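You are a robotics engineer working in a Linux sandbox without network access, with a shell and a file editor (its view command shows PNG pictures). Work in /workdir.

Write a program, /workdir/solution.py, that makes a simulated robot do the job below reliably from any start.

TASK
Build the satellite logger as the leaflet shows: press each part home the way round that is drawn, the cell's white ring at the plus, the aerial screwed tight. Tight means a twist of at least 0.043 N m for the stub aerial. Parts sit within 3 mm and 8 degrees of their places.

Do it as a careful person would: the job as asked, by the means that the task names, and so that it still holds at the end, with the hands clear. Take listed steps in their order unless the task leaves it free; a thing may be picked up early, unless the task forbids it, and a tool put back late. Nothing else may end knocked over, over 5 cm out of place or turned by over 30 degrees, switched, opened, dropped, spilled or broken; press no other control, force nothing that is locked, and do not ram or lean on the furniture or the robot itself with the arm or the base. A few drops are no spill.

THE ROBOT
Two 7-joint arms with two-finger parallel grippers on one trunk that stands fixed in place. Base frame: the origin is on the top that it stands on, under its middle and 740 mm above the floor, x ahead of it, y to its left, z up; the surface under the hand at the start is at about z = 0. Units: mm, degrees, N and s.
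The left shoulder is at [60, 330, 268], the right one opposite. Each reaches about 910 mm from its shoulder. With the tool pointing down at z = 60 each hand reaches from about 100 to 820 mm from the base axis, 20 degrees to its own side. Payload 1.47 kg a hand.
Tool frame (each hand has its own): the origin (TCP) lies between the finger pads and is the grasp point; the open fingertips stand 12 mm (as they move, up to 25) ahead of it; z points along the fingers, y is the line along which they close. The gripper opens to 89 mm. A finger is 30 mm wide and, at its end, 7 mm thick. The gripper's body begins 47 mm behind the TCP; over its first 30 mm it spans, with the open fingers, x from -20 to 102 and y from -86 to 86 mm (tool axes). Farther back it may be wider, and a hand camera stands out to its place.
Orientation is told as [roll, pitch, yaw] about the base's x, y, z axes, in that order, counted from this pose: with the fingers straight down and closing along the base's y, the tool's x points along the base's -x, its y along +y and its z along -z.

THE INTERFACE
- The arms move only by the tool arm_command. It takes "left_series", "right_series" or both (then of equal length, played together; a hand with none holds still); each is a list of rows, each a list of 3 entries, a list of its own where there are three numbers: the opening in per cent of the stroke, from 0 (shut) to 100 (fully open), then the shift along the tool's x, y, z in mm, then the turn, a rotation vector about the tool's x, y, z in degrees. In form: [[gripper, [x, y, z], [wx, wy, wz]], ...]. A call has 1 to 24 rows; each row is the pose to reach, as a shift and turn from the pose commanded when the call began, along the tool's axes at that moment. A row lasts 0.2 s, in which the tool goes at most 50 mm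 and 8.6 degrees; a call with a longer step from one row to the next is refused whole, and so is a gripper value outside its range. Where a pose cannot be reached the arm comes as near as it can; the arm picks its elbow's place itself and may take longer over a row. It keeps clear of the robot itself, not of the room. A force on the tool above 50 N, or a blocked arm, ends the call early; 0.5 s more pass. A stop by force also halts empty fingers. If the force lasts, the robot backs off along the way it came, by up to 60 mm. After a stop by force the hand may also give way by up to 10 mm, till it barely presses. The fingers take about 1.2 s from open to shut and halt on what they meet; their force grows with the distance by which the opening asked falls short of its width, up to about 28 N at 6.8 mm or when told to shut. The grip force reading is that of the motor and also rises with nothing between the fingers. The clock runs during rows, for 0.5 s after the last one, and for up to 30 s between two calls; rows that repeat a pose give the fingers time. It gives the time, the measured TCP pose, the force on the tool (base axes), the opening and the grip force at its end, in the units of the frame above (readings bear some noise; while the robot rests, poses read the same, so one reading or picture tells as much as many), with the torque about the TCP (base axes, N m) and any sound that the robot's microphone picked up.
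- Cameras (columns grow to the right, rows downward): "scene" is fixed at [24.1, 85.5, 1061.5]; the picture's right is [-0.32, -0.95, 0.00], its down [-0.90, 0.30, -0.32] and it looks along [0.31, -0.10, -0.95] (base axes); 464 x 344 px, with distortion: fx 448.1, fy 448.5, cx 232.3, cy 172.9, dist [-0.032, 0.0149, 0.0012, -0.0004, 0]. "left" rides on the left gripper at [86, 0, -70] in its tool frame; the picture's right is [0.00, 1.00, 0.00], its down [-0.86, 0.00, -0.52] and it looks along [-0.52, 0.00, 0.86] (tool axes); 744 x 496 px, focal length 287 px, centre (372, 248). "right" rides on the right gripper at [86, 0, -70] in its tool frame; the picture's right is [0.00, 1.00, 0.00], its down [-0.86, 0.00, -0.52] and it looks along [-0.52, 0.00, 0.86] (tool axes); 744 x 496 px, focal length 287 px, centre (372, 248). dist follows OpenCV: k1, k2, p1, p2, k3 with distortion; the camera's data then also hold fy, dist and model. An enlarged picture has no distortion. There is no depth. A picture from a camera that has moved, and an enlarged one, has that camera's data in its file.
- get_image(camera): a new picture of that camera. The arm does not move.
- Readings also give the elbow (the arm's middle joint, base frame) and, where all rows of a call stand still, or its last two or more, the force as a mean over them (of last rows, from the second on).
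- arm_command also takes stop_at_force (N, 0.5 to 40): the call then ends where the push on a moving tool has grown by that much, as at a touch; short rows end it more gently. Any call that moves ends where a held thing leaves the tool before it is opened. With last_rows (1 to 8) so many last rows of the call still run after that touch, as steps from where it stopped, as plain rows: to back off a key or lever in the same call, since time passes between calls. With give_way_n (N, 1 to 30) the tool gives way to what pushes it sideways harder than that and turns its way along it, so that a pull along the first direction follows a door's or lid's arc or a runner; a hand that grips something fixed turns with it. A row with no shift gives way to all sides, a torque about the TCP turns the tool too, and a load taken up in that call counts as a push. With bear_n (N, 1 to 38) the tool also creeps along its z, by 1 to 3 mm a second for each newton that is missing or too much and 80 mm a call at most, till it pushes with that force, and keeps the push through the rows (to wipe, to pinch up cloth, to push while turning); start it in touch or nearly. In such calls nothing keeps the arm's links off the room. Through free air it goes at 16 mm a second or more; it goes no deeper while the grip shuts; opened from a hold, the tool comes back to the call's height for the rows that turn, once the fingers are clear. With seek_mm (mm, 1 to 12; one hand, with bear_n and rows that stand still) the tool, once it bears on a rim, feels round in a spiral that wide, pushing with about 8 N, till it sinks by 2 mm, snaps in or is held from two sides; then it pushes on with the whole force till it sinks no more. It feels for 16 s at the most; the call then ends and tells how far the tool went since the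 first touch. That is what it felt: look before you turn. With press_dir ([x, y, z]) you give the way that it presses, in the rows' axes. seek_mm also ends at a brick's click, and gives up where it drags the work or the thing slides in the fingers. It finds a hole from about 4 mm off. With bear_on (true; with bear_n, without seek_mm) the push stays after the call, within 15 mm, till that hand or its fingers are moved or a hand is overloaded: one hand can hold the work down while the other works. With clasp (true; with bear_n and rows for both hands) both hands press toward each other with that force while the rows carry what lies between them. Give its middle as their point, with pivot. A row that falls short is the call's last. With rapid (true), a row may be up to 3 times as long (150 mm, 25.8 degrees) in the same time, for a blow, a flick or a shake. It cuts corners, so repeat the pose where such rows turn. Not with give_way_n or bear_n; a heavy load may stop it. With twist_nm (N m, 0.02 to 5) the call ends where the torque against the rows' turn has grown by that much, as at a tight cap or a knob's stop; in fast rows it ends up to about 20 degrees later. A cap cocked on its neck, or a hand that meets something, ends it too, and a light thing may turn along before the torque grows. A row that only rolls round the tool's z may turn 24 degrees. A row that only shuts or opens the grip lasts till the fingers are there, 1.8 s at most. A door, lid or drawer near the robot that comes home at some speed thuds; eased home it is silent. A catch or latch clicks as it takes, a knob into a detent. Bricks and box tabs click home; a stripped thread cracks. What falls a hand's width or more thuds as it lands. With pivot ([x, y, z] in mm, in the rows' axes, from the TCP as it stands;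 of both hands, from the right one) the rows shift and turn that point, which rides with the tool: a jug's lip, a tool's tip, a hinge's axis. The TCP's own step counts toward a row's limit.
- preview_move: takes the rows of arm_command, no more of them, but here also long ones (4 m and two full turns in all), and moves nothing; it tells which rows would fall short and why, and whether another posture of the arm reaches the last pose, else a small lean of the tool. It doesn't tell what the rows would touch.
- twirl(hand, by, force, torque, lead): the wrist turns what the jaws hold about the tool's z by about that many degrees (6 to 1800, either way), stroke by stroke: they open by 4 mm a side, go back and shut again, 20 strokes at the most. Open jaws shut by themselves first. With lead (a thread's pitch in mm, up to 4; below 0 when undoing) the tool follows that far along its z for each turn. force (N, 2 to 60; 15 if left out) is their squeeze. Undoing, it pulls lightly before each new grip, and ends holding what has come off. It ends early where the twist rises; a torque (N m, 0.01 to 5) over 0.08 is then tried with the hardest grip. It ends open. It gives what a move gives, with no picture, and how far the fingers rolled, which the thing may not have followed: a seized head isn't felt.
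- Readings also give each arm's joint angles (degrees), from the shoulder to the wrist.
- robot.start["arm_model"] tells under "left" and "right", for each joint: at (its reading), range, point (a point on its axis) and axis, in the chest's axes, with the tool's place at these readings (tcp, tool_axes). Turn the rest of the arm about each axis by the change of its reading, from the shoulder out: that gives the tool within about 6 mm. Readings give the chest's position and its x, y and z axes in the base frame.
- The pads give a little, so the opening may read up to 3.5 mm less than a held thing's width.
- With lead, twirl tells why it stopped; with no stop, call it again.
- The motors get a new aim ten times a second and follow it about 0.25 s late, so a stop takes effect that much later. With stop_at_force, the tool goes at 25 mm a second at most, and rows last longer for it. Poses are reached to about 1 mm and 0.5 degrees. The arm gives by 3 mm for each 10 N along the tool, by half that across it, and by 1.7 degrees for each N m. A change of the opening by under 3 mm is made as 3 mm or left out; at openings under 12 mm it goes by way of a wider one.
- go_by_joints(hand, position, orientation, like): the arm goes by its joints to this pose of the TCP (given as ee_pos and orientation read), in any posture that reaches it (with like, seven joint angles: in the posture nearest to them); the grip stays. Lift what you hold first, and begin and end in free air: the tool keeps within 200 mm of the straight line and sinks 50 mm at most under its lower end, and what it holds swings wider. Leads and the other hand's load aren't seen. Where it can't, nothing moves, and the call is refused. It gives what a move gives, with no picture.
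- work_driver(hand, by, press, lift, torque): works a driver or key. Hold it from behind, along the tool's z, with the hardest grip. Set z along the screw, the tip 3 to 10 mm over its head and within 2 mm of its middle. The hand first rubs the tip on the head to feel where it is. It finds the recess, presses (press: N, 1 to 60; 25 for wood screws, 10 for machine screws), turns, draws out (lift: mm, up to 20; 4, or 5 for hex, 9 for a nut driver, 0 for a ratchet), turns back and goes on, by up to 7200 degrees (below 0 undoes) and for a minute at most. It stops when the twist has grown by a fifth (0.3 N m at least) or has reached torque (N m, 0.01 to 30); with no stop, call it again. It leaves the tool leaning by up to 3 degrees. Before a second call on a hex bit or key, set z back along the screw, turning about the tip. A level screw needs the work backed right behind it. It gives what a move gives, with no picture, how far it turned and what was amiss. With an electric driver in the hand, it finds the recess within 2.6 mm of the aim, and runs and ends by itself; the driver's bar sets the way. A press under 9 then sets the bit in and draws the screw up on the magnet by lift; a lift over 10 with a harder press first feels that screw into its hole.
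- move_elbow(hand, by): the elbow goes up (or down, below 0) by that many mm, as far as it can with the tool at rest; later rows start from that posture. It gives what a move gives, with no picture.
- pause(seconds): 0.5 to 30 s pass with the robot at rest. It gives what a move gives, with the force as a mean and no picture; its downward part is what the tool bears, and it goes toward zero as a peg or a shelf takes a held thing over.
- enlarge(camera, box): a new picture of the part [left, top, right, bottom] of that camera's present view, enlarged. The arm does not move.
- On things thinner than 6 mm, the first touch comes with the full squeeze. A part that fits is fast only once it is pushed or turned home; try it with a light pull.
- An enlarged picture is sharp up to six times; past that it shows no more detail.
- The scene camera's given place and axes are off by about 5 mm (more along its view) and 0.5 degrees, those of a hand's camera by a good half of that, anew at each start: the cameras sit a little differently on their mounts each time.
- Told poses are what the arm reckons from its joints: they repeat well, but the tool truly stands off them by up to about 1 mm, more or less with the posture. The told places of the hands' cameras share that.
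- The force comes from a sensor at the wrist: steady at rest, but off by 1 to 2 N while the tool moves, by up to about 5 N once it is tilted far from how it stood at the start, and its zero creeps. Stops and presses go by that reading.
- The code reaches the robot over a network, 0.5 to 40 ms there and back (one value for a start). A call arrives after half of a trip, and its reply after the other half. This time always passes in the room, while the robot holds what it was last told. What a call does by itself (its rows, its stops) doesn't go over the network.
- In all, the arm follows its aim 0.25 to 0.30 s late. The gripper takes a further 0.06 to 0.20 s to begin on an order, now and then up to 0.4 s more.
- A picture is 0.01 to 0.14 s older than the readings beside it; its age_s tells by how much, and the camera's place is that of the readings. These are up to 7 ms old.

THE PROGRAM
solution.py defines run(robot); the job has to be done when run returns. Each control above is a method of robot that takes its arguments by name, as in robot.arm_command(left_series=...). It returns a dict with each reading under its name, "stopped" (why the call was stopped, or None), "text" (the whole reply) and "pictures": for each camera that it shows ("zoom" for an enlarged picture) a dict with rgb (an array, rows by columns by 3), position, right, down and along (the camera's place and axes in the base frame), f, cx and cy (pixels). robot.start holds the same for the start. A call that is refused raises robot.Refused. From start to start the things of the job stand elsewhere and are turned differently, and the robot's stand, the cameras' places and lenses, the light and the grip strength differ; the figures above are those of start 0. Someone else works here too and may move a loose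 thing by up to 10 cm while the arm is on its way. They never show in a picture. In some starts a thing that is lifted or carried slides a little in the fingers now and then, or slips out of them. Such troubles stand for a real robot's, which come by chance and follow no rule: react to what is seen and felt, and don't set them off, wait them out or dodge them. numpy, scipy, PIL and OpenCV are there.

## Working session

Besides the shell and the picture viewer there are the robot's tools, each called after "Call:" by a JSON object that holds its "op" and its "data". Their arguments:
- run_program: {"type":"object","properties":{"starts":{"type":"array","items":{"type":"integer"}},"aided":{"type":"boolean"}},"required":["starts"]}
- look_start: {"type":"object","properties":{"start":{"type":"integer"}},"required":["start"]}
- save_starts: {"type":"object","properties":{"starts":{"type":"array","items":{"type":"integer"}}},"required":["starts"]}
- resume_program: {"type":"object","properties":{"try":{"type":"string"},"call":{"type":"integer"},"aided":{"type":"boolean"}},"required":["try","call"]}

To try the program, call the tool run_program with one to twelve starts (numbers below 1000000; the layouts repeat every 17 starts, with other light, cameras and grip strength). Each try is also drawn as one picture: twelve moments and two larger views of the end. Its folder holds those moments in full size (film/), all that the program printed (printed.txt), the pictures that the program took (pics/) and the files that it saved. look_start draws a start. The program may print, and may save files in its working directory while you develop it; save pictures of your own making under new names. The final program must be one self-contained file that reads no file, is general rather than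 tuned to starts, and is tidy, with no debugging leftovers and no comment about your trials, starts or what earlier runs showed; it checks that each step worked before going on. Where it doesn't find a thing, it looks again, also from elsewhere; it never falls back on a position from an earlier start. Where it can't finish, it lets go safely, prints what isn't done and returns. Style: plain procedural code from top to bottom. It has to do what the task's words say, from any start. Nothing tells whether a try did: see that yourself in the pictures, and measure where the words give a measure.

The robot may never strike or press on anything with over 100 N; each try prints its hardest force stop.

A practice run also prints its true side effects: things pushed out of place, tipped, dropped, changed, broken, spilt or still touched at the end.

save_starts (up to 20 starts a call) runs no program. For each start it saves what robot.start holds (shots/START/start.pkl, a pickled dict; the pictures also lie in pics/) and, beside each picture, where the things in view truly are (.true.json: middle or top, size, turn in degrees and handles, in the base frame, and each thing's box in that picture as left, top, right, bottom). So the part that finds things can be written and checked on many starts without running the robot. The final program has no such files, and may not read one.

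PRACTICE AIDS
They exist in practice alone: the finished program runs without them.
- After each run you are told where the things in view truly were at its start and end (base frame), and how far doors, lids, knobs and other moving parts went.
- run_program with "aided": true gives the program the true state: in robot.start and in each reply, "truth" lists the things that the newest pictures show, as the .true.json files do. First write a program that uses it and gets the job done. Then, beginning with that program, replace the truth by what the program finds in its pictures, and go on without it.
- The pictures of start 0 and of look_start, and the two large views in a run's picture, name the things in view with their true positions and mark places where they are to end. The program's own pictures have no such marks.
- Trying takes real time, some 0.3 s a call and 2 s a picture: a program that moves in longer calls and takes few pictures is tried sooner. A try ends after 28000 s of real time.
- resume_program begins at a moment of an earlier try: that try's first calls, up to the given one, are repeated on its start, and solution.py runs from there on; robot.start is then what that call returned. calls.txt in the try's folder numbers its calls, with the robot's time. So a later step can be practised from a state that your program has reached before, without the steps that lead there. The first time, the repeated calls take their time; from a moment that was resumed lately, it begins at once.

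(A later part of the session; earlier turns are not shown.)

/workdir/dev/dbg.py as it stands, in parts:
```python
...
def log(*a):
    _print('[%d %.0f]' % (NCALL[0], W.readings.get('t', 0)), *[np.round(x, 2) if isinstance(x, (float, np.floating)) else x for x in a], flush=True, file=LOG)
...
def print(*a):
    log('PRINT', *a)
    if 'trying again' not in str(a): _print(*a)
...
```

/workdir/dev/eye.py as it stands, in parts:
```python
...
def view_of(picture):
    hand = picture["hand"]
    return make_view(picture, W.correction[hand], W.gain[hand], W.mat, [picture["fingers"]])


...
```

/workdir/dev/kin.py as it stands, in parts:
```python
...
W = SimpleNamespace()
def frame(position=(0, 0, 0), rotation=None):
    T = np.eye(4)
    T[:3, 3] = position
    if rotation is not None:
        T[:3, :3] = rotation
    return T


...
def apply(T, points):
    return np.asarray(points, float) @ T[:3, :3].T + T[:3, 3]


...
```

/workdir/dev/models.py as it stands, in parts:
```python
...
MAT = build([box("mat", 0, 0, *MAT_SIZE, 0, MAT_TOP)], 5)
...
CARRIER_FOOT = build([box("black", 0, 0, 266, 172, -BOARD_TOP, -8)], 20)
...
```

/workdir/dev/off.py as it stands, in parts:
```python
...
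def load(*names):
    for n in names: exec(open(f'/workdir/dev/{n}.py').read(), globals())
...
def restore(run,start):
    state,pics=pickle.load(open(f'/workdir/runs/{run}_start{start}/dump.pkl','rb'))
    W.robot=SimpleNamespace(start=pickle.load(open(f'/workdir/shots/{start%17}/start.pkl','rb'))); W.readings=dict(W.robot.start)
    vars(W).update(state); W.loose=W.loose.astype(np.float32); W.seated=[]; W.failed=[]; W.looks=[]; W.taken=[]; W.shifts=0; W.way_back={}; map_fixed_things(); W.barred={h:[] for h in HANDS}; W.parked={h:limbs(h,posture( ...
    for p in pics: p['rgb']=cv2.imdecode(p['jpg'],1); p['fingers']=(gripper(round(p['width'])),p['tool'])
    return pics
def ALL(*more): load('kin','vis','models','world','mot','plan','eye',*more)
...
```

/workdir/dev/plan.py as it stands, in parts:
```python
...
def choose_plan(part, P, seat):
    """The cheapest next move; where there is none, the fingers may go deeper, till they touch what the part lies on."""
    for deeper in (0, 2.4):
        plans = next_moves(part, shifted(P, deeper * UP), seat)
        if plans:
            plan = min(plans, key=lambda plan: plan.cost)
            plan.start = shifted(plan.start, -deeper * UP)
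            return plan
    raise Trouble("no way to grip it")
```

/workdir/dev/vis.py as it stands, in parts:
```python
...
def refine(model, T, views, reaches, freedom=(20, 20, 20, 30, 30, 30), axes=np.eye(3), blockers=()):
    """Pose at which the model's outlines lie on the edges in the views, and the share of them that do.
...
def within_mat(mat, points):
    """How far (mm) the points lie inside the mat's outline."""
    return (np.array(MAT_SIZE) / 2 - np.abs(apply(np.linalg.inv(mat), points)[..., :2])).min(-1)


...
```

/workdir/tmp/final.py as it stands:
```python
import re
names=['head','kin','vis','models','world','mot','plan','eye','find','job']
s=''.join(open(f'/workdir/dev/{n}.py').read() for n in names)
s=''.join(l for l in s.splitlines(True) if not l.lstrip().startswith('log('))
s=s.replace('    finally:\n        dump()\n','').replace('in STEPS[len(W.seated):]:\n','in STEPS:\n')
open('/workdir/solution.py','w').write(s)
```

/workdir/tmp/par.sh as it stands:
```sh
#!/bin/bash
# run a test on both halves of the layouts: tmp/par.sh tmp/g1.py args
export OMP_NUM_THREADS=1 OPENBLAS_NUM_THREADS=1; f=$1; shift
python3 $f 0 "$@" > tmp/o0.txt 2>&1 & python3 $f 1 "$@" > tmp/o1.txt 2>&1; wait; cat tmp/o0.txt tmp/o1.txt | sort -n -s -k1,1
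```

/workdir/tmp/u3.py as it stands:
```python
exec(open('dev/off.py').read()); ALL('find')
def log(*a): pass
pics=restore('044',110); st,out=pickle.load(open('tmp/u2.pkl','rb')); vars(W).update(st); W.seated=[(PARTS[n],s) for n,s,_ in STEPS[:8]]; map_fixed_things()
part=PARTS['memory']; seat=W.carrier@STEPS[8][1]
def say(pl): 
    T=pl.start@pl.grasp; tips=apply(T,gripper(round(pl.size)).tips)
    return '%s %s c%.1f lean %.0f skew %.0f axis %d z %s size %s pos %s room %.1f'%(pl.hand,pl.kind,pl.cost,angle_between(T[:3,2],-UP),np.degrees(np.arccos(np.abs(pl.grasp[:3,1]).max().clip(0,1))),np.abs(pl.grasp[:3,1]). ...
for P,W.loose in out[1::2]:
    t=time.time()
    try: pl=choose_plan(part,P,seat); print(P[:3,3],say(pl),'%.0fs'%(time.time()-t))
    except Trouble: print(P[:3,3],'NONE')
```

```bash
cd /workdir; for r in 051_start2014 051_start1033; do echo == $r; grep -E "TEST|room|plan|inspect|PRINT|DONE|  ! | at | shut | pre " runs/$r/log.txt | cut -c1-170; done
```

```text
== 051_start2014
[69 154] inspect sensor [282.55 257.21  18.92] [282.92 256.34  19.15] evidence 0.86 tilt 0.14
[69 154] TEST GAP sensor (array([431.73,  62.72,  12.01]), np.float64(7.430579351010181))
[69 154] plan sensor left shift 7.43 lean 0.14 to tilt 0.01 [431.73  62.72  12.01]
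[74 166] pre [-1.  -0.  -0.1  0.5  0.   0.1] 0.83
[80 172] at [-0.1 -0.2 -0.8  0.  -0.   0.1] p [282.6 257.5  44. ] f [ 0.  -0.4  0.1] tq [0.07, -0.01, 0.0] w 26.4
[81 174] shut p [282.5 257.5  44. ] f [ 0.  -0.4  0.2] tq [0.07, -0.01, 0.01] w 17.6 17.8
[111 211] inspect sensor [431.19  63.4    8.09] [431.54  62.74   7.12] evidence 0.81 tilt 0.7
[111 211] room 1.51 [431.54  62.73   8.54]
[111 211] plan sensor left shift 11.78 lean 35.0 to tilt 0.7 [386.99  62.    16.36]
[118 232] pre [ 0.6  1.   0.   0.1  0.1 -0.2] 0.8
[124 237]    ! arm_command stopped in row 3 (left hand): the force on the tool changed by as much as was asked; the commanded pose now li 
[124 237] at [ 0.1  0.5 -5.4  0.  -0.1 -0.1] p [425.1  62.6  37. ] f [-0.7 -1.3  0.1] tq [0.15, -0.1, 0.13] w 27.2
[124 237] PRINT sensor: the fingers met something; trying again
[137 257] inspect sensor [431.54  62.74   7.12] [431.63  63.49   7.12] evidence 0.84 tilt 0.17
[137 257] room 1.87 [431.64  63.49   8.54]
[137 257] plan sensor left shift 13.94 lean 30.0 to tilt 0.17 [387.01  63.01  16.32]
[141 274] pre [-0.2  0.9 -0.1  0.1  0.   0. ] 0.81
[144 278]    ! arm_command stopped in row 3 (left hand): the force on the tool changed by as much as was asked; the commanded pose now li 
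[144 278] at [-0.3  0.3 -3.2 -0.1 -0.   0.2] p [427.3  62.9  37.1] f [-1.3 -0.5  0.9] tq [0.16, -0.12, 0.11] w 26.8
[144 278] PRINT sensor: the fingers met something; trying again
[157 295] inspect sensor [431.63  63.49   7.12] [431.38  63.67   7.27] evidence 0.88 tilt 0.1
[157 295] room 1.45 [431.39  63.67   8.69]
[157 295] plan sensor left shift 15.51 lean 45.0 to tilt 0.1 [387.01  62.99  16.31]
[161 311] pre [-0.2  0.9 -0.1  0.   0.  -0.1] 0.77
[167 316]    ! arm_command stopped in row 3 (left hand): the force on the tool changed by as much as was asked; the commanded pose now li 
[167 316] at [ 0.1 -0.4 -7.3 -0.   0.2 -0. ] p [420.   63.7  35.8] f [-1.2 -0.9  3.9] tq [0.11, -0.18, 0.19] w 27.2
[167 316] PRINT sensor: the fingers met something; trying again
[180 336] inspect sensor [431.38  63.67   7.27] [431.76  63.51   6.94] evidence 0.83 tilt 0.11
[180 336] room 1.83 [431.77  63.51   8.37]
[180 336] plan sensor left shift 17.37 lean 50.0 to tilt 0.11 [387.01  63.01  16.31]
[185 353] pre [-0.1  1.6 -0.1  0.1  0.  -0. ] 0.74
[186 354]    ! arm_command stopped in row 5 (left hand): the force on the tool changed by as much as was asked; the commanded pose now li 
[186 354] PRINT sensor: the hand did not get to its place; trying again
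[199 372] inspect sensor [431.76  63.51   6.94] [431.44  63.71   7.26] evidence 0.88 tilt 0.08
[199 372] room 1.41 [431.45  63.7    8.69]
[199 372] plan sensor left shift 18.45 lean 30.0 to tilt 0.08 [387.01  63.01  16.31]
[203 388] pre [-0.5  0.7 -0.1  0.  -0.  -0.1] 0.78
[209 394]    ! arm_command stopped in row 3 (left hand): the force on the tool changed by as much as was asked; the commanded pose now li 
[209 394] at [-0.3  0.2 -3.6  0.1  0.  -0.1] p [427.5  62.9  36.9] f [-1.5 -1.   1. ] tq [0.2, -0.11, 0.13] w 26.8
[209 394] PRINT sensor: the fingers met something; trying again
[224 418] inspect sensor [431.44  63.71   7.26] [431.44  62.84   7.2 ] evidence 0.83 tilt 0.59
[224 418] room 1.34 [431.44  62.83   8.62]
[224 418] plan sensor left shift 20.67 lean 45.0 to tilt 0.59 [386.99  62.    16.35]
[231 439] pre [ 0.3  1.2 -0.1  0.   0.  -0.1] 0.78
[233 442]    ! arm_command stopped in row 3 (left hand): the force on the tool changed by as much as was asked; the commanded pose now li 
[233 442] at [ 0.7  0.2 -4.8  0.3  0.  -0. ] p [423.7  61.6  36.1] f [-1.3 -1.6  1. ] tq [0.22, -0.1, 0.22] w 26.4
[233 442] PRINT sensor: the fingers met something; trying again
[246 460] inspect sensor [431.44  62.84   7.2 ] [431.5   63.45   7.16] evidence 0.84 tilt 0.19
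[246 460] room 1.32 [431.52  63.44   8.58]
[246 460] plan sensor left shift 22.35 lean 30.0 to tilt 0.19 [387.01  63.01  16.32]
[250 477] pre [-0.   0.8 -0.1  0.1  0.   0. ] 0.77
[252 480] at [ 0.5 -0.3 -0.7 -0.2  0.4 -0.1] p [429.6  63.6  34.7] f [-1.  -1.6  1.9] tq [0.2, -0.14, 0.14] w 27.2
[253 482] shut p [429.8  63.8  34.3] f [ 0.2 -0.8  2. ] tq [0.23, -0.15, 0.15] w 17.6 17.8
[280 515] inspect sensor [387.68  62.27  15.2 ] [387.78  62.4   15.16] evidence 0.88 tilt 0.16
[280 515] room 4.08 [387.79  62.41  16.58]
[280 515] plan sensor left seat 0.4 lean 0.16 to tilt 0.15 [271.64  62.15  42.1 ]
[284 524] pre [-0.2  0.  -0.1  0.1  0.1 -0.1] 0.84
[290 530] at [ 0.2 -0.1  0.2 -0.  -0.1  0.4] p [388.2  62.2  37.4] f [-0.6 -0.4 -0.3] tq [0.06, -0.11, 0.01] w 30.8
[291 532] shut p [388.1  62.3  37.3] f [-0.5 -0.3 -0.3] tq [0.04, -0.09, 0.02] w 22.0 22.0
[309 552]    ! arm_command None heard: snap
[313 554] DONE sensor
[324 582] inspect memory [ 94.08 439.4    7.86] [ 94.1  438.89   7.6 ] evidence 0.92 tilt 0.33
[324 582] TEST GAP memory None
[324 582] room 1.5 [ 95.08 438.54   7.96]
[324 582] plan memory left shift 6.85 lean 30.0 to tilt 0.33 [386.33  71.8   16.35]
[328 594] pre [ 0.7 -0.3  0.3 -0.  -0.3  0. ] 0.94
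[334 600] at [ 0.3 -0.1 -1.3  0.2  0.4  0. ] p [ 97.1 443.9  32.4] f [-1.3 -0.6 -0.3] tq [0.07, -0.15, 0.09] w 39.6
[335 602] shut p [ 97.1 443.9  32.4] f [-1.2 -0.6  0. ] tq [0.07, -0.16, 0.08] w 30.0 30.0
[356 633] inspect memory [387.24  71.01  15.6 ] [386.93  69.34  16.14] evidence 0.92 tilt 0.46
[356 633] TEST GAP memory (array([431.67, 172.72,  12.01]), np.float64(7.144426074294803))
[356 633] plan memory left shift 7.14 lean 0.46 to tilt 0.01 [431.67 172.72  12.01]
[361 646] pre [-0.5 -0.3 -0.   0.2 -0.1 -0. ] 0.9
[366 651] at [ 0.2  0.9  0.   0.  -0.2 -0. ] p [386.9  68.7  39. ] f [-0.5 -0.5 -0.4] tq [0.1, -0.09, 0.02] w 33.2
[367 653] shut p [388.   69.3  38.9] f [-0.3 -0.5 -0.5] tq [0.09, -0.09, 0.03] w 24.0 24.0
[394 685] inspect memory [430.25 172.5   10.3 ] [430.54 171.6    8.62] evidence 0.88 tilt 0.29
[394 685] room 0.62 [431.58 171.6    8.98]
[394 685] plan memory left shift 18.21 lean 40.0 to tilt 0.29 [387.9   69.48  16.33]
[402 710] pre [ 0.5  0.9 -0.3 -0.   0.1 -0.1] 0.92
[405 714]    ! arm_command stopped in row 3 (left hand): the force on the tool changed by as much as was asked; the commanded pose now li 
[405 714] at [ 0.2  0.4 -4.1  0.1 -0.2  0. ] p [421.4 171.7  36.5] f [-1.1 -1.4 -0.2] tq [0.17, -0.18, 0.21] w 32.8
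[405 714] PRINT memory: the fingers met something; trying again
[417 728] inspect memory [430.54 171.6    8.62] [431.28 172.48   7.9 ] evidence 0.92 tilt 0.59
[417 728] room -1.27 [432.32 172.47   8.26]
[417 728] plan memory left shift 15.93 lean 0.23 to tilt 0.59 [387.53  70.9   16.36]
[422 755] pre [-1.2  0.6  0.   0.2  0.2  0.1] 0.89
[424 758] at [-0.2 -0.1 -0.6  0.6 -0.1 -0.3] p [432.  171.2  32.9] f [ 0.2 -1.  -0.1] tq [0.16, -0.06, 0.02] w 32.8
[425 759] shut p [433.1 168.9  39.3] f [-4.  -2.1 13.4] tq [0.27, 0.1, 0.09] w 10.4 24.0
[426 760]    ! arm_command stopped in row 3 (left hand): the held thing left the tool; the commanded pose is now the measured one 
[426 760] PRINT memory: it did not come up; trying again
[443 782] inspect memory [431.8 171.3  50.5] [431.42 176.74   8.07] evidence 0.96 tilt 0.52
[443 782] room -1.09 [432.46 176.77   8.43]
[443 782] plan memory left shift 15.8 lean 0.21 to tilt 0.52 [386.11  69.45  16.35]
[450 811] pre [-0.7 -0.3  0.1  0.1 -0.1 -0. ] 0.89
[456 817] at [ 0.5 -0.6  0.1  0.  -0.   0. ] p [432.3 175.5  32.5] f [-0.3 -0.6  0.3] tq [0.14, -0.06, 0.03] w 33.2
[457 818] shut p [433.3 174.4  36. ] f [-2.1 -1.1  7.8] tq [0.1, 0.02, 0.03] w 0.0 24.0
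[458 820] PRINT memory: the fingers did not close on it; trying again
[469 832] inspect memory [431.42 176.74   8.07] [430.86 188.62   8.27] evidence 0.9 tilt 0.35
[469 832] room 1.38 [431.91 188.63   8.63]
[469 832] plan memory left shift 18.97 lean 45.0 to tilt 0.35 [387.91  69.49  16.34]
[477 859] pre [ 0.7  1.5 -0.2 -0.1  0.1 -0. ] 0.91
[483 865] at [-0.5 -0.1 -0.5 -0.  -0.1  0.1] p [424.3 189.3  32.5] f [-1.  -1.5 -0.6] tq [0.14, -0.18, 0.21] w 32.8
[484 866] shut p [424.3 189.3  32.5] f [-0.9 -1.5 -0.3] tq [0.14, -0.18, 0.2] w 24.0 24.0
[508 902] inspect memory [387.21  70.27  16.21] [388.61  69.56  16.26] evidence 0.98 tilt 0.22
[508 902] room 4.07 [389.52  69.05  16.61]
[508 902] plan memory left seat 0.82 lean 0.22 to tilt 0.0 [215.29 162.78  42.1 ]
[512 913] pre [-0.6  0.  -0.1  0.2 -0.2  0. ] 0.93
[518 918] at [-0.1 -0.1  0.   0.1  0.3  0. ] p [389.3  68.6  37.3] f [-0.3 -0.4 -0.4] tq [0.05, -0.06, 0.02] w 38.8
[519 920] shut p [389.4  68.6  37.4] f [-0.2 -0.4 -0.1] tq [0.03, -0.07, 0.02] w 30.0 30.0
[560 962]    ! arm_command None heard: snap
[564 966] DONE memory
== 051_start1033
[67 149] inspect sensor [282.8  156.42  20.88] [282.42 156.27  19.09] evidence 0.84 tilt 0.48
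[67 149] TEST GAP sensor (array([432.03, -38.33,  12.  ]), np.float64(7.168256977150715))
[67 149] plan sensor right shift 7.17 lean 0.48 to tilt 0.0 [432.03 -38.33  12.  ]
[71 160] pre [-0.4  0.2  0.  -0.1  0.2 -0. ] 0.78
[77 166] at [-0.5 -0.8 -0.2 -0.2  0.5  0.1] p [283.2 156.   43.4] f [0.3 0.2 0.1] tq [-0.01, 0.05, 0.0] w 27.3
[78 167] shut p [283.1 156.7  43.6] f [0.3 2.1 0.5] tq [0.05, 0.09, 0.0] w 17.7 17.8
[105 200] inspect sensor [432.23 -37.77   8.89] [432.57 -38.61   7.08] evidence 0.8 tilt 0.45
[105 200] room 1.68 [432.57 -38.6    8.51]
[105 200] plan sensor right shift 11.63 lean 30.0 to tilt 0.45 [386.99   3.    16.34]
[112 222] pre [-0.5  0.2 -0.1  0.2  0.  -0.1] 0.76
[118 229] at [ 0.6  0.6  0.2 -0.1  0.3  0.3] p [432.5 -38.7  33.3] f [0.3 0.3 0.2] tq [-0.04, 0.06, -0.01] w 26.4
[119 230] shut p [432.5 -38.7  33.3] f [0.5 0.3 0.2] tq [-0.05, 0.06, -0.01] w 17.7 17.8
[148 274] inspect sensor [386.46   2.62  15.12] [386.06   1.76  14.72] evidence 0.87 tilt 0.88
[148 274] room 3.39 [386.09   1.75  16.15]
[148 274] plan sensor right seat 0.36 lean 0.88 to tilt 0.13 [271.64 -38.64  42.12]
[152 282] pre [-0.2 -0.1  0.   0.   0.   0. ] 0.03
[152 282] PRINT sensor: it no longer lies where it was; trying again
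[165 301] inspect sensor [386.06   1.76  14.72] [369.2   47.75  17.24] evidence 0.5 tilt 141.75
[204 376] inspect sensor [368.  49.   8.] [368.74  50.83  14.8 ] evidence 0.77 tilt 43.76
[204 376] room 2.87 [369.46  50.16  15.82]
[204 376] plan sensor left turn 5.77 lean 8.76 to tilt 0.0 [387.01   6.    16.3 ]
[208 386] pre [ 0.  -0.2  0.1  0.  -0.   0. ] 0.83
[211 390] at [ 0.4 -0.7  0.4 -0.5 -0.1 -0.4] p [377.7  43.4  38.1] f [-0.5 -0.2  0.4] tq [0.01, -0.08, 0.0] w 27.3
[212 391] shut p [377.2  43.4  39.1] f [-0.4 -0.1  0.3] tq [0.0, -0.06, 0.0] w 17.7 17.8
[240 429] inspect sensor [386.64   4.77  15.41] [386.53   4.74  15.03] evidence 0.87 tilt 0.79
[240 429] room 3.73 [386.55   4.73  16.45]
[240 429] plan sensor left seat 0.48 lean 0.79 to tilt 0.13 [271.64 -38.64  42.12]
[244 438] pre [-0.1 -0.8 -0.   0.1  0.3  0.2] 0.83
[247 442] at [ 0.5  0.3  0.  -0.1  0.1  0.1] p [387.5   4.4  37.5] f [-0.6  0.   0.1] tq [-0.01, -0.1, 0.01] w 30.7
[248 443] shut p [387.5   4.4  37.5] f [-0.5  0.   0.3] tq [-0.01, -0.1, 0.01] w 22.0 22.0
[267 466]    ! arm_command None heard: snap
[271 469] DONE sensor
[283 498] inspect memory [122.3   37.66   8.87] [123.84  38.62   8.34] evidence 0.91 tilt 0.34
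[283 498] TEST GAP memory (array([431.52,  72.46,  10.01]), np.float64(8.289079553023292))
[283 498] plan memory left shift 8.29 lean 14.92 to tilt 0.0 [431.52  72.46  10.01]
[288 512] pre [ 0.7  1.  -0.1 -0.4 -0.2  0. ] 0.84
[294 518] at [1.1 0.4 0.3 0.1 0.2 0.3] p [122.8  34.5  30.4] f [ 0.   0.1 -0.7] tq [-0.02, -0.01, -0.01] w 32.5
[295 519] shut p [123.1  33.8  31.6] f [-0.4  1.1  3.2] tq [0.02, -0.04, 0.01] w 24.1 24.0
[321 554] inspect memory [431.    72.01  11.43] [432.8   73.43   8.27] evidence 0.84 tilt 0.08
[321 554] room 2.62 [433.85  73.41   8.63]
[321 554] plan memory left shift 10.84 lean 20.0 to tilt 0.08 [331.1  159.54  16.31]
[325 572] pre [ 0.2  0.6 -0.1 -0.4 -0.   0.1] 0.79
[331 579]    ! arm_command stopped in row 3 (left hand): the force on the tool changed by as much as was asked; the commanded pose now li 
[331 579] at [-0.1 -0.5 -4.1 -0.1  0.2 -0. ] p [434.3  73.   35.7] f [-0.4  1.   0.8] tq [-0.01, -0.09, 0.0] w 32.8
[331 579] PRINT memory: the fingers met something; trying again
[344 599] inspect memory [432.8   73.43   8.27] [432.88  72.91   8.24] evidence 0.9 tilt 0.46
[344 599] room 2.36 [433.93  72.89   8.59]
[344 599] plan memory left shift 12.9 lean 40.0 to tilt 0.46 [332.54 159.9   16.36]
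[349 620] pre [ 0.9  0.5  0.1 -0.1  0.2  0. ] 0.86
[355 626] at [ 0.8 -0.4  0.9  0.1 -0.1 -0.1] p [428.9  74.2  31.9] f [-0.5  0.6 -0.8] tq [-0.09, -0.15, -0.06] w 32.8
[356 627] shut p [428.9  74.2  32.1] f [-0.4  0.6 -0.5] tq [-0.09, -0.17, -0.06] w 24.1 24.0
[381 660] inspect memory [331.54 158.62  16.34] [332.25 157.97  16.16] evidence 0.85 tilt 0.69
[381 660] room 3.76 [332.8  158.87  16.51]
[381 660] plan memory left seat 0.42 lean 0.69 to tilt 0.0 [217.34  64.29  42.1 ]
[386 672] pre [-0.4 -0.4  0.1 -0.1 -0.2 -0. ] 0.89
[389 676] at [-0.   0.5 -0.2 -0.1  0.2  0.1] p [333.4 158.6  37.6] f [-0.4  0.  -0.1] tq [-0.02, -0.07, -0.01] w 39.1
[390 678] shut p [333.3 158.6  37.6] f [-0.4  0.   0.1] tq [-0.02, -0.07, -0.01] w 29.9 30.0
[428 720]    ! arm_command None heard: snap
[432 723] DONE memory
```

```bash
cd /workdir; cat > tmp/u6.py <<'E'
import glob,json,pickle,re,numpy as np
np.set_printoptions(suppress=True,precision=1)
for d in sorted(glob.glob('runs/04[2-8]_start*')+glob.glob('runs/05*_start*')):
    s=int(d.split('start')[1])
    try: L=[l for l in open(d+'/log.txt') if ' survey ' in l][0]
    except Exception: continue
    est=[np.array(x.split(),float) for x in re.findall(r'\[([^\]]*)\]',L)[1:]]
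    tr=None
    for f in glob.glob(f'shots/{s%17}/pics/*.true.json')+glob.glob(f'shots/{s%17}/*.true.json'):
        J=json.load(open(f)); J=J if isinstance(J,list) else J.get('things',J)
        for t in J:
            if 'work board' in t['name']: tr=t
            if 'carrier' in t['name']: ca=t
    print(d[5:],s%17,'mat',tr['middle'][:2],est[0][:2]-tr['middle'][:2],'carrier',est[1][:2]-ca['middle'][:2])
print(tr)
E
python3 tmp/u6.py; sed -n 108,175p dev/vis.py
```

```text
def edge_offsets(model, T, view, reach, blockers):
    """How far the picture's edges lie from the outlines of the model's colours, in mm across the view."""
    eye = apply(np.linalg.inv(T), view.pose[:3, 3])
    edges = model.edges
    first, second = (((eye - edges[:, :3]) * edges[:, k:k + 3]).sum(1) > 0 for k in (6, 9))
    colours = model.colours[edges[:, 12:14].astype(int)]
    pixels, depth = project(view, apply(T, edges[:, :3]))
    keep = (first != second) | (first & (colours[:, 0] != colours[:, 1]))
    keep &= inside(view, pixels, 3 + reach * view.f / np.median(depth))
    keep[keep] = ~hidden(model, edges[keep, :3], eye) & ~blocked(view, apply(T, edges[keep, :3]), view.blockers + blockers)
    if not keep.any():
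        return None
    edges, second, colours = edges[keep], second[keep], np.where(second, colours[:, 1], colours[:, 0])[keep]
    normals = unit(np.cross(edges[:, 3:6], eye - edges[:, :3]))
    outward = (normals * np.where(second[:, None], edges[:, 6:9], edges[:, 9:12])).sum(1)
    normals = (normals * np.sign(outward)[:, None]) @ T[:3, :3].T
    points, steps = apply(T, edges[:, :3]), np.linspace(-1.25, 1.25, 31) * reach
    lines = points[:, None] + steps[:, None] * normals[:, None]
    pixels = project(view, lines)[0]
    way = unit(pixels[:, -1:] - pixels[:, :1])
    slope = sample(view.slopes[0], pixels) * way[..., :1] + sample(view.slopes[1], pixels) * way[..., 1:]
    strength, fitting = np.sqrt((slope ** 2).mean(2)), np.ones(lines.shape[:2])
    for colour in set(colours):
        rows, aside = colours == colour, 0.6 * normals[colours == colour, None]
        if colour in SHADE:
            strength[rows] = (-SHADE[colour] * slope[rows].mean(2)).clip(0)
        else:
            fitting[rows] += (lookup(view, colour, lines[rows] - aside) - lookup(view, colour, lines[rows] + aside)).clip(-0.7)
    left, peak, right = strength[:, :-2], strength[:, 1:-1], strength[:, 2:]
    merit = np.sqrt(peak) * ((peak > left) & (peak >= right)) * (fitting * np.exp(-(steps / reach) ** 2))[:, 1:-1]
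    rows, best = np.arange(len(edges)), merit.argmax(1)
    left, peak, right = left[rows, best], peak[rows, best], right[rows, best]
    fine = (right - left) / np.maximum(2 * (2 * peak - left - right), 1e-6)
    offsets = steps[1:-1][best] + fine.clip(-0.5, 0.5) * (steps[1] - steps[0])
    weights = (merit.max(1) > 0) * peak ** 2 / (peak ** 2 + 9)
    return SimpleNamespace(edges=edges, points=points, normals=normals, offsets=offsets, weights=weights)


def moved(T, step, axes):
    """T shifted, and turned about its own origin, along the given axes."""
    return frame(T[:3, 3] + axes @ step[:3], Rotation.from_rotvec(axes @ step[3:6]).as_matrix() @ T[:3, :3])


def refine(model, T, views, reaches, freedom=(20, 20, 20, 30, 30, 30), axes=np.eye(3), blockers=()):
    """Pose at which the model's outlines lie on the edges in the views, and the share of them that do.

    freedom is how far (mm, degrees) the pose is expected to differ from T along the axes.
    All outlines may also swell or shrink a little together, and each of several views may shift
    a little by itself, as the arm's readings do.
    """
    prior = T
    stiffness = 1 / np.r_[freedom[:3], np.radians(freedom[3:]), 0.06, [0.3 if len(views) > 1 else 1e-3] * 3 * len(views)] ** 2
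    drift, share = np.zeros((len(views), 3)), 0.0
    for reach in reaches:
        blocks, offsets, weights = [], [], []
        for k, view in enumerate(views):
            found = edge_offsets(model, shifted(T, drift[k]), view, reach, list(blockers))
            if found:
                block = np.zeros((len(found.offsets), len(stiffness)))
                block[:, :3] = found.normals @ axes
                block[:, 3:6] = np.cross(found.points - T[:3, 3], found.normals) @ axes
                block[:, 6] = 1
                block[:, 7 + 3 * k:10 + 3 * k] = found.normals
                blocks.append(block)
                offsets.append(found.offsets)
                weights.append(found.weights)
        if not blocks:Traceback (most recent call last):
  File "/workdir/tmp/u6.py", line 14, in <module>
    print(d[5:],s%17,'mat',tr['middle'][:2],est[0][:2]-tr['middle'][:2],'carrier',est[1][:2]-ca['middle'][:2])
                           ~~^^^^^^^^^^
KeyError: 'middle'
```

```bash
cd /workdir; python3 - <<'E'
import json,glob
f=glob.glob('shots/8/pics/*scene*.true.json')[0]; J=json.load(open(f))
for t in (J if isinstance(J,list) else J['things']):
    if 'board' in t['name'] or 'leaflet' in t['name']: print(t)
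E
sed -i "s/tr\['middle'\]/mid(tr)/g; s/ca\['middle'\]/mid(ca)/g; 2i mid=lambda t:np.array([v for k,v in t.items() if k.startswith(('middle','top','pos','cent'))][0],float)" tmp/u6.py; python3 tmp/u6.py
```

```text
{'name': 'carrier board', 'centre': [258.0, 82.0, 29.0], 'size': [264.0, 170.0, 43.0], 'yaw': -90.0, 'tilt': 0, 'foot_top_z': [8.0, 51.0], 'box': [171, 136, 298, 242]}
{'name': 'leaflet', 'centre': [542.0, 99.0, 133.0], 'size': [420.0, 193.0, 265.0], 'yaw': -90.0, 'tilt': 0, 'foot_top_z': [0.0, 265.0], 'box': [191, -4, 391, 158]}
{'name': 'logger work board', 'centre': [288.0, 82.0, 9.0], 'size': [780.0, 280.0, 18.0], 'yaw': -90.0, 'tilt': 0, 'foot_top_z': [0.0, 18.0], 'box': [83, 72, 405, 304]}
042_start89 4 mat [338. -68.] [-0.6  1.3] carrier [ 0.  -0.2]
042_start90 5 mat [338. -68.] [-0.3  0.4] carrier [ 0.6 -1.1]
043_start91 6 mat [338.  32.] [-0.6  0.8] carrier [ 0.8 -0. ]Traceback (most recent call last):
  File "/workdir/tmp/u6.py", line 15, in <module>
    print(d[5:],s%17,'mat',mid(tr)[:2],est[0][:2]-mid(tr)[:2],'carrier',est[1][:2]-mid(ca)[:2])
                           ~~~^^^^
  File "/workdir/tmp/u6.py", line 2, in <lambda>
    mid=lambda t:np.array([v for k,v in t.items() if k.startswith(('middle','top','pos','cent'))][0],float)
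                                        ^^^^^^^
AttributeError: 'NoneType' object has no attribute 'items'
```

```bash
cd /workdir; sed -i "s/^    print(d\[5:\]/    if tr: print(d[5:]/" tmp/u6.py; python3 tmp/u6.py | head -50
cat > tmp/u7.py <<'E'
# the mat's far edge in close views, against the survey's estimate
exec(open('dev/off.py').read()); ALL('find')
def log(*a): pass
for s,truth in ((2014,(288,82)),(1033,(288,-18))):
    pics=restore('051',s); print(s,W.mat[:3,3],W.mat[1,0])
    zs=[p for p in pics if p['point'] is not None and abs(within_mat(W.mat,p['point']))<25]
    groups={}
    for p in zs: groups.setdefault(tuple(np.round(p['point'],1)),[]).append(p)
    for k,g in groups.items():
        if len(g)<3: continue
        views=[view_of(p) for p in g[:3]]
        T,share=refine(MAT,W.mat,views,(3,2,1.5,1,1),(2,2,0.01,0.01,0.01,0.2),blockers=[(CARRIER_FOOT,W.carrier)])
        print('  ',g[0]['call'],g[0]['hand'],k,'edge moves',apply(T,apply(np.linalg.inv(W.mat),np.array(k)))-k,'share %.2f'%share)
E
python3 tmp/u7.py
```

```text
042_start89 4 mat [338. -68.] [-0.6  1.3] carrier [ 0.  -0.2]
042_start90 5 mat [338. -68.] [-0.3  0.4] carrier [ 0.6 -1.1]
043_start91 6 mat [338.  32.] [-0.6  0.8] carrier [ 0.8 -0. ]
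043_start93 8 mat [288.  82.] [-1.1  0.2] carrier [ 1.3 -0.5]
043_start94 9 mat [338. -68.] [-1.1  0.9] carrier [0.8 0.6]
043_start95 10 mat [338. -18.] [-0.3  3.1] carrier [0.2 1.1]
043_start96 11 mat [338. -68.] [-0.9  0.5] carrier [-0.2  1.2]
044_start100 15 mat [338.  32.] [-2.3  0.6] carrier [-1.  -0.3]
044_start101 16 mat [338.  32.] [-1.3  1.2] carrier [-0.5  1.3]
044_start110 8 mat [288.  82.] [-2.   1.4] carrier [0.2 1. ]
044_start97 12 mat [338.  82.] [-0.   0.2] carrier [ 0.7 -0.6]
044_start98 13 mat [288. -18.] [-0.9  0.6] carrier [1.1 0. ]
044_start99 14 mat [ 338. -168.] [-0.4  2.1] carrier [0.5 0.9]
046_start1004 1 mat [338.  32.] [0.3 1.1] carrier [1.5 0.1]
046_start1006 3 mat [338. -68.] [0.  0.1] carrier [-1.  -0.9]
047_start1014 11 mat [338. -68.] [-0.   0.6] carrier [-0.4  1.1]
047_start1015 12 mat [338.  82.] [0.  0.5] carrier [ 1.4 -0.1]
047_start1016 13 mat [288. -18.] [-1.4  1.2] carrier [1.9 0.7]
047_start1017 14 mat [ 338. -168.] [-0.3  0.3] carrier [ 0.3 -0.2]
047_start1018 15 mat [338.  32.] [-0.1  0.1] carrier [ 0.8 -0.5]
047_start1019 16 mat [338.  32.] [ 0.4 -0.1] carrier [1.  0.6]
048_start1009 6 mat [338.  32.] [-0.1  1.9] carrier [0.8 1. ]
048_start1012 9 mat [338. -68.] [ 0.2 -0.1] carrier [1.5 0. ]
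048_start1033 13 mat [288. -18.] [-1.4 -0.4] carrier [ 0.9 -0.7]
050_start1033 13 mat [288. -18.] [-1.6 -0.4] carrier [ 0.7 -0.8]
050_start2014 8 mat [288.  82.] [-1.6  0.7] carrier [0.3 0.1]
051_start1033 13 mat [288. -18.] [-1.4 -0.2] carrier [ 0.6 -0.6]
051_start2014 8 mat [288.  82.] [-1.8  0.6] carrier [0.6 0.1]
{'name': 'logger work board', 'centre': [288.0, 82.0, 9.0], 'size': [780.0, 280.0, 18.0], 'yaw': -90.0, 'tilt': 0, 'foot_top_z': [0.0, 18.0], 'box': [0, 0, 426, 188]}
2014 [286.22  82.64  -0.  ] 0.0005346075266962031
   105 left (np.float64(431.2), np.float64(63.4), np.float64(10.0)) edge moves [ 1.14  0.48 -0.  ] share 0.95
   131 left (np.float64(431.5), np.float64(62.7), np.float64(10.0)) edge moves [0.54 0.53 0.  ] share 0.92
   151 left (np.float64(431.6), np.float64(63.5), np.float64(10.0)) edge moves [ 1.44  0.34 -0.  ] share 0.87
   174 left (np.float64(431.4), np.float64(63.7), np.float64(10.0)) edge moves [0.5  0.54 0.  ] share 0.72
   193 left (np.float64(431.8), np.float64(63.5), np.float64(10.0)) edge moves [ 1.48  0.35 -0.  ] share 0.87
   240 left (np.float64(431.4), np.float64(62.8), np.float64(10.0)) edge moves [0.29 0.61 0.  ] share 0.72
   389 left (np.float64(430.2), np.float64(172.5), np.float64(10.0)) edge moves [ 0.97  0.43 -0.  ] share 0.82
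   412 left (np.float64(430.5), np.float64(171.6), np.float64(10.0)) edge moves [0.85 0.66 0.  ] share 0.80
   436 left (np.float64(431.8), np.float64(171.3), np.float64(10.0)) edge moves [ 1.34  0.3  -0.  ] share 0.66
   464 left (np.float64(431.4), np.float64(176.7), np.float64(10.0)) edge moves [ 1.18  0.3  -0.  ] share 0.83
1033 [286.09 -17.65  -0.  ] 0.0007632726980314232
   100 right (np.float64(432.2), np.float64(-37.8), np.float64(10.0)) edge moves [ 1.07  0.02 -0.  ] share 0.87
   277 left (np.float64(122.3), np.float64(37.7), np.float64(10.0)) edge moves [ 3.01  0.13 -0.  ] share 0.87
   316 left (np.float64(431.0), np.float64(72.0), np.float64(10.0)) edge moves [ 2.1  -0.09 -0.  ] share 0.79
   339 left (np.float64(432.8), np.float64(73.4), np.float64(10.0)) edge moves [ 2.51 -0.15 -0.  ] share 0.69
```

```bash
cd /workdir; cat > tmp/u8.py <<'E'
import sys,glob,json
exec(open('dev/off.py').read()); ALL('find')
def log(*a): pass
runs=[('043',93),('043',94),('043',95),('043',96),('044',97),('044',98),('044',99),('044',100),('044',101),('044',110),('046',1004),('046',1006),('047',1014),('047',1017),('047',1018),('047',1019)][int(sys.argv[1])::2]
for r,s in runs:
    pics=restore(r,s)
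    tr=[t for f in glob.glob(f'shots/{s%17}/pics/*.true.json') for t in json.load(open(f)) if 'work board' in t['name']][0]
    truth=frame([*tr['centre'][:2],0]); groups={}
    for p in pics:
        if p['point'] is not None and abs(within_mat(W.mat,p['point']))<30 and p['width']>80: groups.setdefault(tuple(np.round(p['point'],1)),[]).append(p)
    for k,g in groups.items():
        if len(g)<3: continue
        k=np.array(k); views=[view_of(p) for p in g[:3]]
        T,share=refine(MAT,W.mat,views,(3,2,1.5,1,1),(2,2,0.01,0.01,0.01,0.1),blockers=[(CARRIER_FOOT,W.carrier)])
        print(s,g[0]['call'],k[:2].round(),'in %.0f'%within_mat(truth,k),'error before %.1f after %.1f'%(within_mat(W.mat,k)-within_mat(truth,k),within_mat(T,k)-within_mat(truth,k)),'moved',(T-W.mat)[:2,3].round(1),'share %.2f'%share,flush=True)
E
tmp/par.sh tmp/u8.py
```

```text
Traceback (most recent call last):
  File "/workdir/tmp/u8.py", line 7, in <module>
    tr=[t for f in glob.glob(f'shots/{s%17}/pics/*.true.json') for t in json.load(open(f)) if 'work board' in t['name']][0]
                                                                                                              ~^^^^^^^^
TypeError: string indices must be integers, not 'str'
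Traceback (most recent call last):
  File "/workdir/tmp/u8.py", line 7, in <module>
    tr=[t for f in glob.glob(f'shots/{s%17}/pics/*.true.json') for t in json.load(open(f)) if 'work board' in t['name']][0]
                                                                                                              ~^^^^^^^^
TypeError: string indices must be integers, not 'str'
```

```bash
cd /workdir; sed -i "s/for t in json.load(open(f)) if/for t in json.load(open(f))['things'] if/; s/    tr=\(.*\)\[0\]$/    tr=(\1+[dict(centre=[308+30,-168])])[0]/" tmp/u8.py; tmp/par.sh tmp/u8.py
```

```text
93 61 [ 146. -258.] in -2 error before 1.4 after -0.3 moved [1.6 0.2] share 0.71
93 71 [399. 119.] in 29 error before -0.7 after -1.1 moved [-0.3  0. ] share 0.91
93 867 [ 152. -258.] in 4 error before 1.4 after -0.5 moved [1.8 0.1] share 0.74
93 947 [ 152. -256.] in 4 error before 1.4 after -1.3 moved [ 2.5 -0. ] share 0.76
93 1068 [ 161. -261.] in 13 error before 1.4 after -0.5 moved [1.8 0. ] share 0.74
93 1077 [ 149. -257.] in 1 error before 1.4 after -0.9 moved [ 2.2 -0. ] share 0.73
93 1147 [ 158. -258.] in 10 error before 1.4 after -1.2 moved [ 2.5 -0.8] share 0.74
93 1255 [ 158. -257.] in 10 error before 1.4 after -0.3 moved [ 1.7 -0. ] share 0.75
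93 1369 [ 149. -257.] in 1 error before 1.4 after -1.0 moved [ 2.2 -0.2] share 0.75
93 1437 [ 153. -257.] in 5 error before 1.4 after -0.8 moved [2.  0.3] share 0.69
93 1515 [ 152. -256.] in 4 error before 1.4 after -0.7 moved [2. 0.] share 0.71
93 1626 [ 159. -260.] in 11 error before 1.4 after -1.5 moved [ 2.7 -1.1] share 0.73
93 1701 [ 158. -258.] in 10 error before 1.4 after -0.9 moved [ 2.1 -0.1] share 0.73
93 2015 [ 157. -258.] in 9 error before 1.4 after -0.6 moved [1.8 0.6] share 0.68
94 60 [ 246. -441.] in 17 error before -0.6 after -1.2 moved [0.5 0.7] share 0.65
94 188 [471. -78.] in 7 error before -1.1 after -1.1 moved [-0.  0.] share 0.68
94 316 [216. 279.] in 18 error before 2.2 after 0.2 moved [ 1.7 -1.7] share 0.67
94 442 [167. 216.] in -31 error before 2.0 after 0.0 moved [1.6 0. ] share 0.61
94 602 [209. 110.] in 11 error before 1.7 after 0.4 moved [1.1 0. ] share 0.53
94 625 [209. 110.] in 11 error before 1.7 after 0.5 moved [0.9 0. ] share 0.57
94 784 [ 217. -265.] in 19 error before 0.6 after -0.3 moved [0.7 0. ] share 0.78
94 861 [ 284. -445.] in 13 error before -0.7 after -1.1 moved [-0.   0.4] share 0.86
95 182 [ 477. -140.] in 1 error before -0.4 after -0.8 moved [-0.5  0. ] share 0.55
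95 308 [180.   2.] in -18 error before 0.3 after 0.4 moved [-0.2 -0. ] share 0.88
95 352 [186. 228.] in -12 error before 0.2 after 1.0 moved [-0.8  0. ] share 0.78
96 142 [ 366. -474.] in -16 error before -0.5 after -0.8 moved [-0.   0.4] share 0.86
96 661 [ 205. -335.] in 7 error before 0.9 after -0.3 moved [ 1.3 -0. ] share 0.76
97 179 [ 319. -299.] in 9 error before -0.6 after -0.1 moved [-0.  -0.5] share 0.77
97 390 [222. 441.] in 24 error before 0.1 after -1.0 moved [ 1.1 -1.3] share 0.75
97 776 [388. 444.] in 28 error before 0.5 after -0.4 moved [-0.  -0.9] share 0.81
98 648 [123.  39.] in -25 error before 1.0 after -0.5 moved [ 1.5 -0. ] share 0.91
99 175 [ 218. -448.] in 20 error before 0.1 after -0.2 moved [0.1 0. ] share 0.87
99 184 [ 505. -216.] in -27 error before -0.3 after -0.5 moved [-0.2 -0. ] share 0.67
99 363 [174. -92.] in -24 error before 0.5 after 0.3 moved [0.2 0. ] share 0.79
99 728 [ 216. -449.] in 18 error before 0.1 after -0.4 moved [0.4 0. ] share 0.82
99 820 [ 206. -332.] in 8 error before 0.2 after -0.4 moved [0.6 0. ] share 0.66
99 940 [ 224. -527.] in 26 error before 0.1 after -0.5 moved [0.4 0.1] share 0.78
100 59 [ 396. -336.] in 22 error before -0.7 after -2.6 moved [0.4 1.8] share 0.68
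100 438 [178.  96.] in -20 error before 3.3 after 0.5 moved [ 2.8 -0. ] share 0.72
100 526 [210. 400.] in 12 error before 3.1 after 0.7 moved [ 2.2 -1.7] share 0.61
101 144 [ 173. -159.] in -25 error before 1.4 after 0.4 moved [ 0.9 -0. ] share 0.83
101 163 [ 174. -159.] in -24 error before 1.4 after 0.2 moved [1.1 0. ] share 0.78
101 456 [189. 324.] in -9 error before 1.1 after -0.1 moved [ 1. -0.] share 0.63
101 823 [ 281. -335.] in 23 error before -1.3 after -0.8 moved [ 0.  -0.5] share 0.71
101 1056 [ 206. -285.] in 8 error before 1.4 after -0.1 moved [1.3 0.3] share 0.73
110 75 [398. 118.] in 30 error before -2.1 after -2.0 moved [ 0. -0.] share 0.93
110 201 [ 145. -256.] in -3 error before 1.4 after 0.3 moved [0.9 0.3] share 0.66
110 809 [ 143. -256.] in -5 error before 1.4 after -0.0 moved [1.2 0.3] share 0.64
110 1014 [ 156. -116.] in 8 error before 1.7 after 0.2 moved [1.3 0. ] share 0.77
1004 59 [477. -67.] in 1 error before 0.5 after 0.9 moved [0.5 0. ] share 0.33
1004 136 [318. 414.] in 8 error before 1.1 after 0.6 moved [ 0.  -0.6] share 0.75
1004 148 [ 206. -292.] in 8 error before -1.1 after -0.7 moved [-0.2  0.7] share 0.48
1004 433 [206. 200.] in 8 error before 0.2 after -0.4 moved [0.5 0. ] share 0.78
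1004 554 [330. 393.] in 29 error before 1.2 after 1.1 moved [ 0.  -0.1] share 0.67
1006 59 [ 217. -446.] in 12 error before -0.1 after 0.1 moved [ 0.5 -0.2] share 0.70
1006 341 [332. 302.] in 20 error before 0.1 after -0.2 moved [ 0.  -0.2] share 0.49
1006 431 [204. 234.] in 6 error before -0.1 after 0.2 moved [-0.1  0.2] share 0.42
1014 339 [ 366. -474.] in -16 error before -1.1 after -0.6 moved [ 0.  -0.5] share 0.92
1014 454 [ 205. -334.] in 7 error before 0.2 after -0.3 moved [ 0.5 -0. ] share 0.81
1014 566 [ 206. -333.] in 8 error before 0.2 after 0.0 moved [ 0. -0.] share 0.77
1014 721 [ 210. -196.] in 12 error before -0.1 after 0.1 moved [-0.2  0. ] share 0.91
1014 762 [ 476. -355.] in 2 error before -0.2 after -0.4 moved [-0.2  0.5] share 0.67
1014 793 [ 207. -333.] in 9 error before 0.2 after 0.0 moved [0.2 0. ] share 0.79
1014 890 [ 453. -152.] in 25 error before 0.2 after -0.5 moved [-0.7  0. ] share 0.81
1014 901 [ 206. -196.] in 8 error before -0.1 after 0.1 moved [-0.2  0. ] share 0.88
1017 169 [ 505. -216.] in -27 error before -0.3 after -0.9 moved [-0.6  0. ] share 0.66
1017 338 [168. -88.] in -30 error before 0.3 after 0.3 moved [-0.  0.] share 0.86
1017 682 [ 214. -449.] in 16 error before 0.2 after -0.3 moved [0.5 0. ] share 0.83
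1017 768 [ 205. -333.] in 7 error before 0.2 after 0.1 moved [ 0.2 -0. ] share 0.73
1017 796 [ 212. -333.] in 14 error before 0.2 after 0.2 moved [0. 0.] share 0.81
1017 868 [ 224. -528.] in 26 error before 0.2 after -0.0 moved [0.2 1.9] share 0.68
1018 218 [ 398. -338.] in 20 error before -0.0 after -0.3 moved [-0.9  0.2] share 0.79
1018 388 [179.  96.] in -19 error before 0.5 after -1.1 moved [1.6 0. ] share 0.83
1018 576 [211. 399.] in 13 error before 0.8 after -1.4 moved [ 2.1 -1.4] share 0.59
1019 60 [ 283. -335.] in 23 error before -0.2 after 0.3 moved [ 0.  -0.4] share 0.77
1019 159 [ 174. -161.] in -24 error before -0.2 after -1.6 moved [1.4 0. ] share 0.77
1019 184 [ 175. -160.] in -23 error before -0.2 after -1.3 moved [1.2 0. ] share 0.79
1019 639 [190. 324.] in -8 error before 0.2 after -0.7 moved [0.9 0. ] share 0.69
1019 658 [190. 325.] in -8 error before 0.2 after -1.0 moved [1. 0.] share 0.86
1019 1050 [ 283. -336.] in 22 error before -0.2 after -0.9 moved [-0.   0.8] share 0.60
1019 1277 [ 216. -279.] in 18 error before -0.2 after -1.5 moved [1.1 0.2] share 0.66
```

```bash
cd /workdir; sed -i 's/for deeper in (0, 2.4):/for deeper in (0, 3):/' dev/plan.py; python3 tmp/u3.py; python3 tmp/final.py; python3 tmp/unused.py | head -5; cp solution.py tmp/final_v3.py; rm -rf dev_bak_052; cp -r dev dev_bak_052; grep -n "log(" solution.py; grep -nE "open\(|pickle|TEST|truth" solution.py; diff tmp/final_v2.py solution.py
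```

```text
[430.43 174.79   8.46] left shift c5.1 lean 0 skew 0 axis 0 z [-0.    0.01 -1.  ] size 24.0 pos [430.44 174.66  31.77] room -1.9 7s
[430.7  174.91   8.59] left shift c5.0 lean 0 skew 0 axis 0 z [ 0. -0. -1.] size 24.0 pos [430.7  174.99  31.9 ] room -1.7 6s
[431.22 174.72   7.19] left shift c6.0 lean 0 skew 0 axis 0 z [ 0. -0. -1.] size 24.0 pos [431.22 174.82  31.25] room -2.3 6s
[430.4  174.66   8.45] left shift c5.1 lean 0 skew 0 axis 0 z [-0.  0. -1.] size 24.0 pos [430.41 174.55  31.76] room -1.8 7s
  no doc frame
box shadows {'width'}
carrier_solids shadows {'width'}
module_solids shadows {'width'}
{'snapped': [4, 4], 'floor': [1, 16], 'fixed': [1, 10], 'surveys': [2, 1], 'carrier': [5, 34], 'mat': [3, 16], 'views': [2, 6], 'contrast': [2, 4], 'failed': [2, 2], 'last_seen': [5, 2], 'barred': [2, 3], 'parked': [1, 1], 'readings': [1, 8], 'loose': [1, 13], 'opening': [1, 9], 'active': [2, 11], 'way_back': [1, 2], 'taken': [1, 2], 'gain': [1, 1], 'leaflet': [2, 1], 'guise': [1, 1], 'looks': [1, 3], 'shifts': [2, 2], 'contrast_before': [1, 1], 'robot': [1, 6], 'correction': [1, 3], 'seated': [1, 7], 'calibrated': [1, 2]}
354:    tables = {"floor": np.tanh(np.log((floor + 0.01 * anything) / (2 * anything + 0.5 * density["black"])))}
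370:    blueness = np.log(pixels[:, 2] / pixels[:, 0])
959:    cost = np.where(share < 0.15, np.inf, -np.log(share)) + ((off_centre / 12) ** 2 + (aside / 25) ** 2) / stretch
1133,1134c1133,1134
< def choose_plan(part, P, seat):
<     """The cheapest next move for a part in the pose P: into its seat, a turn nearer upright, or a way into the open."""
---
> def next_moves(part, P, seat):
>     """Plans for a part in the pose P: into its seat, else a turn nearer upright, else a way into the open."""
1141,1143c1141,1152
<     if all(plan.cost == np.inf for plan in plans):
<         raise Trouble("no way to grip it")
<     return min(plans, key=lambda plan: plan.cost)
---
>     return [plan for plan in plans if plan.cost < np.inf]
> 
> 
> def choose_plan(part, P, seat):
>     """The cheapest next move; where there is none, the fingers may go deeper, till they touch what the part lies on."""
>     for deeper in (0, 3):
>         plans = next_moves(part, shifted(P, deeper * UP), seat)
>         if plans:
>             plan = min(plans, key=lambda plan: plan.cost)
>             plan.start = shifted(plan.start, -deeper * UP)
>             return plan
>     raise Trouble("no way to grip it")
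```

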